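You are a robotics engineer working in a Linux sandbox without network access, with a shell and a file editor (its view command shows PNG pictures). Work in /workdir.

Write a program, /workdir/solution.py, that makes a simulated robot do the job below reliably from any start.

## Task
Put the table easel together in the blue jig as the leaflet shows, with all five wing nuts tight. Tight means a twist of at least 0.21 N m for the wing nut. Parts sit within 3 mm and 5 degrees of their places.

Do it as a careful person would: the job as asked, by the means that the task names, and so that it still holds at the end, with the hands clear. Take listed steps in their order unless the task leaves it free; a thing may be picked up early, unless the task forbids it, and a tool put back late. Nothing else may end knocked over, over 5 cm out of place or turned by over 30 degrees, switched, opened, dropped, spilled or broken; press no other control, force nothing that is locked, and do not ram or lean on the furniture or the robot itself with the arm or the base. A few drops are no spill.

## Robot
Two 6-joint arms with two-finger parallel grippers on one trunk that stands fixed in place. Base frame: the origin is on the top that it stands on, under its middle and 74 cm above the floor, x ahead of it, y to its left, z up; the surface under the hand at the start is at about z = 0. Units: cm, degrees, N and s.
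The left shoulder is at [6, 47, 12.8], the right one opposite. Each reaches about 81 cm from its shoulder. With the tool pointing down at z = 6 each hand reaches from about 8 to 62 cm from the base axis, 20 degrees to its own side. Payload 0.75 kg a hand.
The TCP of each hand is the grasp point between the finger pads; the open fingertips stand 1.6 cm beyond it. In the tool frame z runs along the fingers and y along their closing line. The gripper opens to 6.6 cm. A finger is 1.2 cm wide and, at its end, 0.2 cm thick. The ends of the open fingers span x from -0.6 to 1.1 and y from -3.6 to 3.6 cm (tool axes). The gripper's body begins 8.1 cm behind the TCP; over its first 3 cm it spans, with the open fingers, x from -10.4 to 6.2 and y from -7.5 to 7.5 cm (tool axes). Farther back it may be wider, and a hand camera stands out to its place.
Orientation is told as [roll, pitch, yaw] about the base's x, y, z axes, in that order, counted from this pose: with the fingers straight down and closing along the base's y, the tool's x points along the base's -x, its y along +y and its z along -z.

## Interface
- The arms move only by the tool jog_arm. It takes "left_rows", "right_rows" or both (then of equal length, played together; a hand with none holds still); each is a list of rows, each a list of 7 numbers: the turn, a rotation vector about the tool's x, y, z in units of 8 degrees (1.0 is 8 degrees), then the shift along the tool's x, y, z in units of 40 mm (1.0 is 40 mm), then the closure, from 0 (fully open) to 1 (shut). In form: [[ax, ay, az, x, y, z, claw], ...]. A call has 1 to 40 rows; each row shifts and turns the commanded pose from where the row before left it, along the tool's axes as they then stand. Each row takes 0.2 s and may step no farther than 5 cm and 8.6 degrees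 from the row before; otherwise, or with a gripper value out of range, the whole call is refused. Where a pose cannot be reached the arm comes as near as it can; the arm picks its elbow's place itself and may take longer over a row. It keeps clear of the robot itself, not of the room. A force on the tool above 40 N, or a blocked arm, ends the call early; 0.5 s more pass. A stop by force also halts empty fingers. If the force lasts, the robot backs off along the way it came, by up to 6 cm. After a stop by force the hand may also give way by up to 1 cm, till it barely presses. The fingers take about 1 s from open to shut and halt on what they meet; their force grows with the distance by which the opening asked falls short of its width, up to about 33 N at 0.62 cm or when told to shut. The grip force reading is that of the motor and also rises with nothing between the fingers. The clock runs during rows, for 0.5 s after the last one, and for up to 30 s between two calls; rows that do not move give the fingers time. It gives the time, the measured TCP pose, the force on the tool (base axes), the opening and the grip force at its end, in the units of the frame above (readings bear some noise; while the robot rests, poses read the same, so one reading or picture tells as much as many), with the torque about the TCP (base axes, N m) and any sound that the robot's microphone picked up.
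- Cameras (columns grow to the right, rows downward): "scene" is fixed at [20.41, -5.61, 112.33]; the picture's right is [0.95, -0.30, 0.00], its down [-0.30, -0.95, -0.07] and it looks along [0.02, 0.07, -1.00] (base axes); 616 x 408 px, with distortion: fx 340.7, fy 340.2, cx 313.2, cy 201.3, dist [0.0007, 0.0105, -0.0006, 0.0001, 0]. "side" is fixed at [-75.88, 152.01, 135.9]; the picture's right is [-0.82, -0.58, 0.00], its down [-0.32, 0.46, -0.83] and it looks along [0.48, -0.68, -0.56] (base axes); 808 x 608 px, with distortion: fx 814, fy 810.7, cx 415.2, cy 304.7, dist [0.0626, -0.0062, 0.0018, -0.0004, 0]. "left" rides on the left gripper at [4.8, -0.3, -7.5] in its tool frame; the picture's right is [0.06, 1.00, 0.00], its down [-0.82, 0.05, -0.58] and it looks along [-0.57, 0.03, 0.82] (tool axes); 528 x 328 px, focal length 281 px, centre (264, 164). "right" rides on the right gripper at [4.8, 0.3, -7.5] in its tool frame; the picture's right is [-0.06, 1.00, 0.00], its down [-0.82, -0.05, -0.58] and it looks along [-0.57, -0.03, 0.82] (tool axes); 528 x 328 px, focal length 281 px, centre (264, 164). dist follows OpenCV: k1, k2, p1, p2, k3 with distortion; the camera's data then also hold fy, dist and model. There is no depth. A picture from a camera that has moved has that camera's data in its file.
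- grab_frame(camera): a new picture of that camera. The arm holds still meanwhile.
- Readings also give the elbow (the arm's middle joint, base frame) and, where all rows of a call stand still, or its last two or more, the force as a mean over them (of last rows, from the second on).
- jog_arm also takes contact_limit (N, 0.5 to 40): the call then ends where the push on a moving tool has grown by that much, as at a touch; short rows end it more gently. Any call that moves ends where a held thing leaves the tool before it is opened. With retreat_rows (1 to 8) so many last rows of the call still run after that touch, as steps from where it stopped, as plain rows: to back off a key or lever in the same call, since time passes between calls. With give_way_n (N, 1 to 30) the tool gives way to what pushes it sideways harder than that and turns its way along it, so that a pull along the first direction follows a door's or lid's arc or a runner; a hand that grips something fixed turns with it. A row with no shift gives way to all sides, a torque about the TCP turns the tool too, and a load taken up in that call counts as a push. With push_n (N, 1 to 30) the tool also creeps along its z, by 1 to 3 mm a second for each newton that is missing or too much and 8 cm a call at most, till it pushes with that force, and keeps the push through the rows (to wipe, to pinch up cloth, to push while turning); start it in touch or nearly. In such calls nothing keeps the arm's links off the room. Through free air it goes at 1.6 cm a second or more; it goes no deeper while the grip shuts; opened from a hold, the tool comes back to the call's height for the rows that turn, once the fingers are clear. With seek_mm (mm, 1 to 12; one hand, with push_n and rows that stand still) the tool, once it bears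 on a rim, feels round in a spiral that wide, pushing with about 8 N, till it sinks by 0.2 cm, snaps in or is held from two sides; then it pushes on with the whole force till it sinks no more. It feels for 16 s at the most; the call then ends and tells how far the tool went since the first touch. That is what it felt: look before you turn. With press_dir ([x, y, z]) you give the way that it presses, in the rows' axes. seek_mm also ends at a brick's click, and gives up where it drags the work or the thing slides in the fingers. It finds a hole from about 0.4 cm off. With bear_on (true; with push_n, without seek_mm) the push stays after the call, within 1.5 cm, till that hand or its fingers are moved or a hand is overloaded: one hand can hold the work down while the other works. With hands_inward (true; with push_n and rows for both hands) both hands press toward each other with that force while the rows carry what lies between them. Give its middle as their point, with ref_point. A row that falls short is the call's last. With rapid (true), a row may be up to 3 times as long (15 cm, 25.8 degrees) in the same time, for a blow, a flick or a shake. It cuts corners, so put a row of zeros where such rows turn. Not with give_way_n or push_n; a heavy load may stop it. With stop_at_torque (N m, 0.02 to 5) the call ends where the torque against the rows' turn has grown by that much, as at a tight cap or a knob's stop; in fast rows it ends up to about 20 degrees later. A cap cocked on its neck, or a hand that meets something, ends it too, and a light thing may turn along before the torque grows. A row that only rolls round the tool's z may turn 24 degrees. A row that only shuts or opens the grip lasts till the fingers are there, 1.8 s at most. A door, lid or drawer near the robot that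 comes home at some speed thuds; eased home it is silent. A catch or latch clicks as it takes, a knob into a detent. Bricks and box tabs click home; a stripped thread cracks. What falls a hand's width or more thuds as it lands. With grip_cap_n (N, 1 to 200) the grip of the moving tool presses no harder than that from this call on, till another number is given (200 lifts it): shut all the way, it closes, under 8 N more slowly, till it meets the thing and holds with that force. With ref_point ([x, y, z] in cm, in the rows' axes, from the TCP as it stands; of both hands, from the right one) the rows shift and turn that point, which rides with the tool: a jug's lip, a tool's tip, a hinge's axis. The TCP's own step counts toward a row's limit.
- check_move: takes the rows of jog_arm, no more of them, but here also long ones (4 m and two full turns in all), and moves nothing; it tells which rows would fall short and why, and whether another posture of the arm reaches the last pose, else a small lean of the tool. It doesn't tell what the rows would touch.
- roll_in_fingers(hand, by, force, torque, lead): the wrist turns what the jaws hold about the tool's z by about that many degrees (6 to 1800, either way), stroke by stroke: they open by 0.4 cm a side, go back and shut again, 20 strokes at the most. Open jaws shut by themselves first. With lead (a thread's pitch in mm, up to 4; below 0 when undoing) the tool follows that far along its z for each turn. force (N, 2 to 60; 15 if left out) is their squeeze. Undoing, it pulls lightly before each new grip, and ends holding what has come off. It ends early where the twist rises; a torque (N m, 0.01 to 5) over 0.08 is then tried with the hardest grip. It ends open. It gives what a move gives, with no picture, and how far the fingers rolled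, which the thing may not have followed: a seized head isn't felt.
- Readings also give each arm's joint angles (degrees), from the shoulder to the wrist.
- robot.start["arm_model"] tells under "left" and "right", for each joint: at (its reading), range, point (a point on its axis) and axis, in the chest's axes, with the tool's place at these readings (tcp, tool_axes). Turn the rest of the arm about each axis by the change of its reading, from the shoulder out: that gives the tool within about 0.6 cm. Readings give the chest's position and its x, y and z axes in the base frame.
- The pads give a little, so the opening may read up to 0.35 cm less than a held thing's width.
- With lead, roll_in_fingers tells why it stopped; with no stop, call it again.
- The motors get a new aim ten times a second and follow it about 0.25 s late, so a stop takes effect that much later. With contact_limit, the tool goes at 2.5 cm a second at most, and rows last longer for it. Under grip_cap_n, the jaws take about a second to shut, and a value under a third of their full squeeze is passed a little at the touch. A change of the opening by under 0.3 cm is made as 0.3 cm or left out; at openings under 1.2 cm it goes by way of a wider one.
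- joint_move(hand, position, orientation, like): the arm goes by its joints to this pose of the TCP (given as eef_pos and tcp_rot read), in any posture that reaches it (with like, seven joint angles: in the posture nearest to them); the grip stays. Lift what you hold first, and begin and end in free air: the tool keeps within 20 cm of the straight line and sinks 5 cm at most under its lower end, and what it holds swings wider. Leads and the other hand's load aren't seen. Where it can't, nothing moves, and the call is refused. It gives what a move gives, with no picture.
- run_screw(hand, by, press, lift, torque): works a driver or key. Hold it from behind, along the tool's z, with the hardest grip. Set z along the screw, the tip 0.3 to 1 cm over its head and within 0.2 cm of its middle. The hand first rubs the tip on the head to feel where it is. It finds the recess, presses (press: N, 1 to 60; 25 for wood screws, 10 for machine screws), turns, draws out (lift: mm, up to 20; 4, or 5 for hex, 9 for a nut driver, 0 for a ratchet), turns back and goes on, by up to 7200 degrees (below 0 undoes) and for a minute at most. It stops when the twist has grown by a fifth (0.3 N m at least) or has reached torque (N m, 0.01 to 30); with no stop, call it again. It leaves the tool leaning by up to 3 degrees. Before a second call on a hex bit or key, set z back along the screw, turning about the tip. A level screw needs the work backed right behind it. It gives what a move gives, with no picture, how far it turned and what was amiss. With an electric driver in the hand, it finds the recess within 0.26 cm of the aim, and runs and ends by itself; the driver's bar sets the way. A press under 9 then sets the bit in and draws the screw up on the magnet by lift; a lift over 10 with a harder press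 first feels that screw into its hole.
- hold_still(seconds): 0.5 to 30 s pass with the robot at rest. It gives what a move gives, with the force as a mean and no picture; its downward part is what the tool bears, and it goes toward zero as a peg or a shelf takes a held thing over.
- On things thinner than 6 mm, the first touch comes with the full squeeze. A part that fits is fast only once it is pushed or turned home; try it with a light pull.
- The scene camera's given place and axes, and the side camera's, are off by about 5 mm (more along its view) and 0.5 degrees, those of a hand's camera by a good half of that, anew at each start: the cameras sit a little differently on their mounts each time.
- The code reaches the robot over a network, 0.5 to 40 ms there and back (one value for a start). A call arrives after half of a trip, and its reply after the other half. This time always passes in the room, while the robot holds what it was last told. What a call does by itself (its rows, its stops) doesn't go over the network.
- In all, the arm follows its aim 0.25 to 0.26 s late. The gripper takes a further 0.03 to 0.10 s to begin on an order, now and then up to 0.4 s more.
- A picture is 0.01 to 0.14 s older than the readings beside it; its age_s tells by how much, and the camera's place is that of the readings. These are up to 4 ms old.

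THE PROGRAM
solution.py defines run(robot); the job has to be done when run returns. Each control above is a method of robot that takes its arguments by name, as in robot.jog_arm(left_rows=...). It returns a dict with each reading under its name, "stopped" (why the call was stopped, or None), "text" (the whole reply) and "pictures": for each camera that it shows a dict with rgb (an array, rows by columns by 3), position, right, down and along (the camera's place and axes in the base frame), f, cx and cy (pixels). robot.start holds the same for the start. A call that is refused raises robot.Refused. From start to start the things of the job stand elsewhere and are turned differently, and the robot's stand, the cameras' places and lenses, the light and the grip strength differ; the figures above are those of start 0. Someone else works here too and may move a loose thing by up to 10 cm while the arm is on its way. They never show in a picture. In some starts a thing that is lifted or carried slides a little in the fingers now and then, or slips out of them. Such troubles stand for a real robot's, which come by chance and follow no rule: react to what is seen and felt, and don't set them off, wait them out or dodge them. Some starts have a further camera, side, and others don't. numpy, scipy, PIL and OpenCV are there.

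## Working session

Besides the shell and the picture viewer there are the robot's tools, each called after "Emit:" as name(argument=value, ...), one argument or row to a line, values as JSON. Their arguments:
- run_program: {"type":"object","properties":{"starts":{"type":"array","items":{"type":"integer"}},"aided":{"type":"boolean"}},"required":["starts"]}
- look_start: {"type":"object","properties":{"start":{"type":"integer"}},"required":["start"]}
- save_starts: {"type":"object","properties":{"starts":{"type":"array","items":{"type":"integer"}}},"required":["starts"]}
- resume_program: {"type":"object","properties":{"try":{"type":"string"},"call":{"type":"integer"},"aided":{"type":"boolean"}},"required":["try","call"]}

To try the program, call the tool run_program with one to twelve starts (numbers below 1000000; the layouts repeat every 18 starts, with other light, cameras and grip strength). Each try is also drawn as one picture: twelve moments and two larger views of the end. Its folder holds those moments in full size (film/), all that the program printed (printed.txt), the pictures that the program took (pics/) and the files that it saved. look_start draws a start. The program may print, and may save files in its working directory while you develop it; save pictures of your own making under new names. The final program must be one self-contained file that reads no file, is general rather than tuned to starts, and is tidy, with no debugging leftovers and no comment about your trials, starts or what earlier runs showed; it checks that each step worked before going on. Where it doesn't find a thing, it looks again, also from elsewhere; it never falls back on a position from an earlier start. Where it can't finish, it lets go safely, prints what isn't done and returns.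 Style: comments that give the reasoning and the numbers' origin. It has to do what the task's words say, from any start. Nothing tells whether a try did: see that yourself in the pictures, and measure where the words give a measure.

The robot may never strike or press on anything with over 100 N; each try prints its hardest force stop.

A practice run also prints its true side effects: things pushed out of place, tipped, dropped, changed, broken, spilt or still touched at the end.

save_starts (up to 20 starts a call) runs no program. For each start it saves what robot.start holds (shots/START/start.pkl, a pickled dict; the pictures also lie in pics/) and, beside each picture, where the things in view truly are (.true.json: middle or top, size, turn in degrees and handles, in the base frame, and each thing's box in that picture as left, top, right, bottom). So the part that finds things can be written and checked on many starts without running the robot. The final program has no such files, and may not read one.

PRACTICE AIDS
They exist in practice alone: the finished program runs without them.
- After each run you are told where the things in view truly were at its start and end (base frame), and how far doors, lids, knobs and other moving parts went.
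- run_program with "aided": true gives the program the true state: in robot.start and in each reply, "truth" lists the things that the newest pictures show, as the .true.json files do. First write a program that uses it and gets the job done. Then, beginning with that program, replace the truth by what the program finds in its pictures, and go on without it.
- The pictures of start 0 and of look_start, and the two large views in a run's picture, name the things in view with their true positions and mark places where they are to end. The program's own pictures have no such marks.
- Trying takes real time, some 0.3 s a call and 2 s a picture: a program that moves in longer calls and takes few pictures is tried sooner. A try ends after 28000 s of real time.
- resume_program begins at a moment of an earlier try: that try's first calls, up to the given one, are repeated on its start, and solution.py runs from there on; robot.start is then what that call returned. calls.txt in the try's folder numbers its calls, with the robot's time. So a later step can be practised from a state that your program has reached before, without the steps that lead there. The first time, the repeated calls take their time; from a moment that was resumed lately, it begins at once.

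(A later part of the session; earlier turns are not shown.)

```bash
            raise Trouble(f"no hand reaches the {kind}'s seat")
        self.part = self.locate(kind, [T[:3, 3] for T in self.mishaps])
        for _ in range(6):
            part = self.part
            direct = cheapest(self.takes(part.T, onward, Relief(self.world(part)), 0)) if tilt(part.T) < 25 else None
            shift = None if direct and direct.cost < max(4, cheapest(onward).cost + 2.5) else self.plan_shift(part, onward)
            hold = direct if direct and not (shift and shift.cost < direct.cost) else shift
            if not hold:
                self.taken_at = part.T
                raise Trouble(f"no hand can take the {kind} as it lies")
            note("plan" if hold is direct else "shift", part, arm=hold.arm.side, cost=hold.cost, at=hold.G[:3, 3], lean=180 - tilt(part.T @ hold.G), then=180 - tilt(hold.goal @ hold.G), rest=tilt(hold.goal), to=app(hold.goal, part.shape.middle), w=hold.width, open=hold.opening)
            self.pick(part, hold)
            if hold is direct:
                return
            self.lay(hold.goal)
            self.last_seen[kind] = part.T[:3, 3]
            self.part = self.examine(part) if kind == "nut" else self.locate_washer() if kind == "washer" else part
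            if not self.part:
                raise Trouble("the nut has rolled away")
        raise Trouble(f"the {kind} does not come to lie as it should")

    def feel_hold(self, view):
        """Measure how the part sits between the fingers. The pads fix it across; it may have slid or tipped along them."""
        hold, part = self.hold, self.part
        spin = 5 if part.kind == "nut" else 0.7
        tips = 2 if part.kind in LONG_PARTS else 4
        for wide in (1, 3):
            part.T = view.tool @ inv(hold.G)
            radii = (12, 8, 6, 4, 3, 2) if part.kind in LONG_PARTS else (8, 6, 4, 3, 2, 2)
            fit = Fit([(view, part)], self.world(), (0.3 * wide, 0.05, 0.15 * wide, 0.7, tips * wide, spin),
                      (24, 18) * (wide > 1) + radii, view.tool[:3, :3])
            note("held", part, view, fit, marks=fit.marks, G=gap(inv(view.tool) @ part.T, inv(hold.G)))
            if fit.score > 0.45:
                hold.G = inv(part.T) @ view.tool
                return
        raise Trouble(f"the {part.kind} does not sit in the fingers as it should")

    def sighted(self, seat):
        """The tool pose that puts the held part in its seat (a pose in the jig's frame), by a new picture of both."""
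        view = self.hold.arm.see()
        self.feel_hold(view)
        return self.sight_jig(view, [self.part]) @ self.jig.T @ seat @ self.hold.G

    def set_down(self, seat, depth):
        """Lower the held part into its seat; depth is how far it sinks once it meets its studs or guides."""
        arm, kind = self.hold.arm, self.part.kind
        self.carry(raised(self.jig.T @ seat, depth + 2.6))
        for _ in range(6):
            arm.sink(raised(self.sighted(seat), depth + 1), 0, 0.3)
            T = self.sighted(seat)
            if not arm.reaches(T, arm.opening, 1):
                break
            short = arm.sink(raised(T, -0.2), depth + 0.2, 0.09 if kind in LONG_PARTS else 0.07) - 0.2
            note("lowered", self.part, short=short, miss=arm.miss(T), force=arm.force, pressed=arm.pressed)
            # A nut sinks too little for its height to tell, so a picture must show it on the stud's axis.
            aside = norm(arm.miss(self.sighted(seat))[:2]) if kind == "nut" else 0
            if kind == "nut": note("aside", aside=aside, tr=tr("wing nut", self.part.middle))
            if short < max(0.45, depth - 1) and aside < 0.15:
                return
            arm.withdraw(depth + 3.2 - short)
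        raise Trouble(f"the {kind} does not go into its seat")

    def recover(self):
        """After a mishap: put back what is still held, free the hands, and look at the place afresh."""
        if self.taken_at is not None:
            self.mishaps.append(self.taken_at)
        place = self.part.middle if self.part else self.jig.middle
        if self.hold:
            place = self.hold.arm.T[:3, 3]
            try:
                self.hold.arm.grip(0)
                if self.hold.arm.opening > 0.06:
                    self.hold.arm.withdraw(2)
                    self.lay(self.taken_at @ inv(self.hold.G))
                    place = self.part.middle
            except Trouble as trouble:
                print("While putting it back:", trouble)
        if self.part:
            self.last_seen[self.part.kind] = place
        self.free_hands()
        self.review(*self.round_view(place))

    def free_hands(self):
        self.part = self.hold = self.taken_at = None
        for arm in self.busy:
            arm.grip(min(OPEN, max(arm.gape, arm.opening + 1.2)))
            arm.withdraw(3)
EOF
cat > src/70_job.py <<'EOF'

# ------------------------------------------------------------------ the job

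# The wrist works a nut between these angles of its joint. With the fingers as a
# fork round the wings, 45 degrees of such a stroke are play, which leaves half a turn.
STROKE = -60 * DEG, 165 * DEG
FORK, PAST_WINGS = 1.5, 4.4      # openings: just wider than a nut's body, and clear of its wing tips
TIGHT = 0.4                      # N m as read: the 0.21 asked, plus the wrist's friction and as much again as margin
ENTERS = 0.2                     # a nut sinks this far over its stud before the thread takes


class Job(Hands):
    def stud(self, kind, side):
        """The foot of a rail's peg: side is 1 for the left one, 0 for the middle one and -1 for the right one."""
        rail = next(thing for thing in self.built if thing.kind == kind)
        spacing, height = (LEDGE_STUD, LEDGE_HEIGHT) if kind == "ledge" else (HEAD_STUD, RAIL_HEIGHT)
        return app(rail.T, (side * spacing * np.sign(rail.T[:3, 0] @ self.jig.T[:3, 1]), 0, height))

    def inspect(self, arm, seat):
        """Measure the part just let go against the jig, from two sides, and count it as built if it is in its seat."""
        part, long = self.part, self.part.kind in LONG_PARTS
        part.T = self.jig.T @ seat
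        self.loose.append(part)
        arm.gape = OPEN
        views = []
        for s in (-1, 1):
            point = app(part.T, part.shape.middle + X * s * 0.6 * part.shape.radius * long)
            views.append(arm.glance(point, 20, arm.bearing(point) + s * 35 * DEG, 10, row=80) if long else
                         arm.glance(point, 16, arm.bearing(point) + s * 45 * DEG, -12, row=130, floor=12))
        for view in views:
            view.T = inv(self.sight_jig(view)) @ view.T
        part.T = self.jig.T @ seat
        doubt = (0.2, 0.2, 0.3, 1, 2, 1) if long else (0.1, 0.1, 0.3, 2, 2, 15 if part.kind == "nut" else 0.1)
        fit = Fit([(view, part) for view in views], self.world(), doubt, (10, 6, 4, 3, 2, 2))
        ends = np.outer([part.shape.corners[:, 0].min(), part.shape.corners[:, 0].max()], X) * long
        off = norm(app(part.T, ends) - app(self.jig.T @ seat, ends)).max()
        note("placed", part, views[0], fit, off=off, gap=gap(part.T, self.jig.T @ seat), second=dump(views[1]), tr=tr(part.kind, part.middle))
        if fit.score < 0.4 or off > 0.4:
            raise Trouble(f"the {part.kind} is not in its seat")
        self.forget(part)
        if part.kind != "nut":
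            part.T = self.jig.T @ seat
        self.built.append(part)
        self.part = self.taken_at = None

    def build(self, kind, goals, depth):
        self.fetch(kind, [(0, goal) for goal in goals])
        arm, seat = self.hold.arm, inv(self.jig.T) @ self.hold.goal
        # The fingers may reach below a washer; it then drops the rest of the way down its stud.
        drop = max(0, 0.1 - app(self.hold.G, FINGERTIP)[:, 2].min()) if kind == "washer" else 0
        self.set_down(raised(seat, drop), depth - drop)
        self.let_go(4)
        self.inspect(arm, seat)

    def rail(self, kind):
        x, z = (LEDGE_X, PLATE) if kind == "ledge" else (HEAD_X, RISER)
        self.build(kind, [self.jig.T @ level(x, 0, z, s * 90 * DEG) for s in (1, -1)], 0.9)

    def slat(self, kind, side):
        head, foot, below = self.stud("head rail", side), self.stud("ledge", side), SLAT * (kind == "prop")
        self.build(kind, [raised(level(*head, heading(head - foot)), below)], (STUD if side else LONG_STUD) - below)

    def washer(self):
        point = self.stud("head rail", 0) + Z * (SLAT + LEAF)
        self.build("washer", [level(*point, yaw) for yaw in np.arange(24) * 15 * DEG], LONG_STUD - SLAT - LEAF)

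    def twist(self, arm):
        """The torque with which the tool's turning is resisted."""
        return -arm.torque @ arm.T[:3, 2]

    def tighten(self, arm, posture):
        """Go on slowly from where the torque began to rise. Gives whether the nut is tight."""
        # The stop has dropped the aim's lead, which holds the soft joints up.
        arm.follow([tool_of(arm.side, np.r_[posture[:5], joints_of(arm.side, arm.aim)[5]])])
        for _ in range(8):
            angle = joints_of(arm.side, arm.aim)[5] + 6 * DEG
            if self.twist(arm) > TIGHT or angle > HIGHEST[5] - 2 * DEG:
                break
            arm.play(arm.rolling(angle, 3.1 * DEG) + arm.gripping(arm.gape))
        return self.twist(arm) > TIGHT

    def screw(self, arm, travel):
        """Run the nut that is held on its stud down by travel, and tighten it."""
        nut = self.part
        # The fingertips stay just above where the nut's underside starts, and higher if they sweep aslant.
        tips = app(self.hold.G, (0, 0, TIP))[2]
        place = arm.T[:3, 3] + Z * (0.05 + 0.015 * (180 - tilt(arm.T)) - tips)
        # The first stroke, still gripping and pressing, starts the thread.
        arm.play(arm.rolling(min(STROKE[1], joints_of(arm.side, arm.aim)[5] + 200 * DEG), 12 * DEG))
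        arm.follow([arm.nudged(Z * arm.pressed)])
        nut.T = arm.T @ inv(self.hold.G)
        self.hold = None
        arm.grip(FORK)
        # The pitch is 1 mm, so 20 strokes make a centimetre.
        for stroke in range(round(20 * travel) + 10):
            if stroke:
                step = 0.6 * (place - arm.T[:3, 3])
                arm.play(arm.gripping(PAST_WINGS) + arm.rows([arm.nudged(step)]) + arm.rolling(STROKE[0]) + arm.gripping(FORK))
            posture = joints_of(arm.side, arm.aim)
            stopped = arm.play(arm.rolling(STROKE[1]), stop_at_torque=0.15)
            if stopped or stroke % 5 == 0: note("stroke", k=stroke, st=str(stopped)[:30], p=arm.T[:3, 3] - place, M=self.twist(arm), F=arm.force[2], op=arm.opening, q5=joints_of(arm.side, arm.read)[5] / DEG)
            if (stopped or self.twist(arm) > 0.15) and self.tighten(arm, posture):
                break
        else:
            raise Trouble("the nut does not get tight")
        note("tight", k=stroke, M=self.twist(arm), p=arm.T[:3, 3] - place)
        wings = heading(arm.T[:3, 0]) + 45 * DEG
        arm.grip(PAST_WINGS)
        arm.withdraw(4)
        return wings

    def nut(self, rail, side):
        foot = self.stud(rail, side)
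        top, stack = (STUD, SLAT) if side else (LONG_STUD, SLAT + LEAF + WASHER)
        goals = [level(*foot + Z * (top - ENTERS), yaw) for yaw in np.arange(24) * 15 * DEG]
        self.fetch("nut", [(0, goal) for goal in goals])
        arm, start = self.hold.arm, inv(self.jig.T) @ self.hold.goal
        self.set_down(start, ENTERS)
        wings = self.screw(arm, top - ENTERS - stack)
        self.inspect(arm, level(*start[:2, 3], foot[2] + stack, wings - heading(self.jig.T[:3, 0])))

    def prepare(self):
        self.calibrate(self.right)
        self.survey(self.right, "rail board", ("ledge", "head rail"))
        self.calibrate(self.left)
        self.survey(self.left, "leg board", ("leg", "mast", "prop"))

    def steps(self):
        """The leaflet's steps in their order."""
        return [("the ledge", self.rail, "ledge"), ("the head rail", self.rail, "head rail"),
                ("the right leg", self.slat, "leg", -1), ("the left leg", self.slat, "leg", 1),
                ("the mast", self.slat, "mast", 0), ("the prop", self.slat, "prop", 0), ("the washer", self.washer),
                ("the ledge's right nut", self.nut, "ledge", -1), ("the head rail's right nut", self.nut, "head rail", -1),
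                ("the middle nut", self.nut, "head rail", 0), ("the ledge's left nut", self.nut, "ledge", 1),
                ("the head rail's left nut", self.nut, "head rail", 1)]

    def attempt(self, name, step, *arguments):
        """Do a step, and after a mishap look again and do it anew. Gives whether it is done."""
        for attempt in range(7):
            try:
                if attempt:
                    self.recover()
                step(*arguments)
                return True
            except Trouble as trouble:
                note("TROUBLE", step=name, why=str(trouble)[:110])
                print(f"{name}: {trouble}")
        return False
EOF
git mv -k src/50_job.py /dev/null 2>/dev/null; rm -f src/50_job.py
python - <<'EOF'
p='/workdir/src/40_arm.py'; s=open(p).read()
s=s.replace('''class Room:''','''class Unreachable(Trouble):
    """The arm has no posture for what was asked; nothing has moved."""


class Room:''')
s=s.replace('raise Trouble(f"the {self.side} camera cannot look','raise Unreachable(f"the {self.side} camera cannot look')
open(p,'w').write(s)
p='/workdir/dev/d.py'; s=open(p).read()
s=s.replace('''    if view is not None:
        _n[0]+=1; s+=f'#{_n[0]} '; b=_B[0]
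        pickle.dump((view.rgb,view.opening,view.T,view.tool,view.f,view.centre,[(t.kind,t.T,t is part) for t in b.world]),open(f'v{_n[0]:03d}.pkl','wb'))
''','''    if view is not None: s+=dump(view,part)+' '
''')
s=s.replace('''def note(what''','''def dump(view,part=None):
    _n[0]+=1; W=_B[0].world(part)+([part] if part else [])
    pickle.dump((cv2.imencode('.png',view.rgb)[1],view.opening,view.T,view.tool,view.f,view.centre,[(t.kind,t.T,t is part) for t in W],view.cast),open(f'v{_n[0]:03d}.pkl','wb')); return f'#{_n[0]}'
def note(what''')
s=s.replace("if t['name']==name and","if name in(t['name'],NAME.get(t['name'])) and")
s=s.replace("not in('arms','left','right','busy','room')}","not in('arms','left','right','busy','room','part','hold')}")
s=s.replace("    pickle.dump(enc(st)","    st['_n']=_n[0]\n    pickle.dump(enc(st)")
open(p,'w').write(s)
p='/workdir/dev/vw.py'; s=open(p).read()
s=s.replace("    rgb,op,T,tool,f,c,W=pickle.load(open(f'{d}/v{int(n):03d}.pkl','rb'))","    rgb,op,T,tool,f,c,W,*cast=pickle.load(open(f'{d}/v{int(n):03d}.pkl','rb'))\n    if cast: rgb=cv2.imdecode(rgb,1)")
s=s.replace("    Ws=[","    v.cast=cast[0] if cast else 0\n    Ws=[")
open(p,'w').write(s)
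EOF
cat > dev/dry.py <<'EOF'
"""offline planning check with true layouts"""
import os,sys,json,pickle,time
os.environ['OMP_NUM_THREADS']='1'; os.chdir('/tmp')
exec(open('/workdir/dev/core.py').read()); exec(open('/workdir/dev/logw.py').read()); exec(open('/workdir/dev/d.py').read())
cv2.setNumThreads(1)
OUT=[]
def note(what,part=None,view=None,fit=None,**kw):
    if what=='plan': OUT.append(f"{part.kind[:3]}:{kw['arm'][0]}{kw['cost']:.1f}/{kw['lean']:.0f}")
    elif what=='shift': OUT.append(f"({kw['arm'][0]}{kw['cost']:.1f} w{kw['w']:.1f} {kw['lean']:.0f}>{kw['then']:.0f} r{kw['rest']:.0f}@{kw['to'][0]:.0f},{kw['to'][1]:.0f})")
    elif what=='route': OUT.append(f"!{kw['faults']}")
def make(n):
    class Rb: start=pickle.load(open(f'/workdir/shots/{n}/start.pkl','rb'))
    b=Job(Rb); T=layout_truth(n)
    j=[t for t in T if t['name']=='easel jig'][0]; b.jig=Thing('jig',level(*j['centre'][:2],0)); b.room.jig=b.jig.T[:2,3]
    th=true_things(T,b.jig.T); b.boards=[t for t in th if 'board' in t.kind]; b.loose=[t for t in th if 'board' not in t.kind]
    for t in b.loose:
        if t.kind=='washer': t.T=level(*t.T[:3,3],heading([x for x in b.boards if x.kind=='rail board'][0].T[:3,0]))
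        if t.kind=='nut': t.T=raised(t.T,-Relief(b.boards).headroom(t.corners))
    return b
def one(n):
    b=make(n); t0=time.time(); OUT.clear()
    def locate(kind,avoid):
        P=[t for t in b.loose if t.kind==kind]
        if not P: raise KeyError(kind)
        return min(P,key=lambda t:norm(t.middle-b.jig.middle)+100*sum(norm(t.middle-p)<2 for p in avoid))
    for a in b.arms:
        def follow(aims,a=a): a.aim=a.read=aims[-1]
        a.follow=follow
    def pick(part,hold):
        a=b.use(hold.arm); a.gape=hold.opening; a.travel(raised(part.T@hold.G,4.5),CARRY+3); b.forget(part); b.hold=hold; a.gape=0
    def lay(goal):
        b.carry(raised(goal,2)); p=b.part; p.T=goal; b.loose.append(p)
        if tilt(goal)<45: p.T=level(*p.T[:2,3],p.corners[:,2].min(),heading(p.T[:3,0]))
        elif p.kind=='nut':
            z=p.corners[:,2].min(); p.T=level(*p.T[:3,3],heading(p.T[:3,0]))@pose(R=turn(X*115*DEG)); p.T=raised(p.T,z-p.corners[:,2].min())
    def inspect(arm,seat): b.part.T=b.jig.T@seat; b.built.append(b.part)
    b.locate=locate; b.pick=pick; b.lay=lay; b.examine=lambda p:p; b.locate_washer=lambda:b.part; b.set_down=lambda s,d:b.carry(raised(b.jig.T@s,d+2.6)); b.let_go=lambda l:None; b.inspect=inspect; b.screw=lambda a,t:0
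    for name,step,*args in b.steps():
        try: step(*args)
        except (Trouble,KeyError) as e:
            OUT.append(f'<<{e}>>')
            if b.part in b.loose: OUT.append(str(b.part.middle.round(1))+f't{tilt(b.part.T):.0f}'); b.forget(b.part)
    return f'{n} '+' '.join(OUT)+f' {time.time()-t0:.0f}s'
if __name__=='__main__':
    from multiprocessing import Pool
    for s in Pool(2).imap(one,[int(x) for x in sys.argv[1:]] or range(18)): print(s,flush=True)
EOF
python dev/build.py core && time python dev/dry.py 0 7
```

```text
0 led:r0.0/0 hea:r0.0/0 (l1.0 w2.0 0>0 r0@30,-2) leg:r0.0/0 leg:l0.0/0 mas:l0.0/0 pro:l0.0/0 was:r1.6/0 (r2.5 w3.2 30>60 r25@8,-14) nut:r0.0/0 (r3.9 w3.2 30>54 r39@40,-50) nut:r2.6/13 (r2.5 w3.1 15>15 r115@10,-18) (r1.7 w3.2 30>60 r25@8,-16) nut:r0.8/7 (r3.2 w1.9 15>15 r64@38,-50) (r0.5 w3.2 0>0 r115@38,-50) (r0.5 w3.2 0>0 r115@38,-50) (r0.5 w3.2 0>0 r115@38,-50) (r0.5 w3.2 0>0 r115@38,-50) (r0.5 w3.2 0>0 r115@38,-50) <<the nut does not come to lie as it should>> [ 38.  -50.    0.5]t115 (r3.0 w3.2 0>0 r74@36,-50) (r0.6 w3.2 0>0 r115@38,-50) (r0.5 w3.2 0>0 r115@38,-50) (r0.5 w3.2 0>0 r115@38,-50) (r0.5 w3.2 0>0 r115@38,-50) (r0.5 w3.2 0>0 r115@38,-50) <<the nut does not come to lie as it should>> [ 38.  -50.    0.5]t115 168s
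7 (r3.5 w0.5 33>45 r0@36,-7) led:r0.0/0 hea:r0.0/0 (l1.1 w2.0 15>15 r0@36,-7) leg:r0.0/0 leg:l0.0/0 mas:l0.3/20 pro:l0.8/20 was:r1.5/0 (r0.5 w1.9 0>0 r115@14,-18) (r2.9 w3.2 15>61 r39@14,-16) nut:r0.0/0 (r2.4 w3.2 30>60 r25@14,-16) nut:r0.0/0 (r2.6 w3.2 30>60 r25@14,-16) nut:r0.1/0 (r2.7 w3.2 30>60 r25@14,-16) nut:r0.0/0 (r2.5 w3.2 30>60 r25@14,-16) nut:r2.0/10 43s
real	2m49.679s
user	3m30.888s
sys	0m0.356s
```

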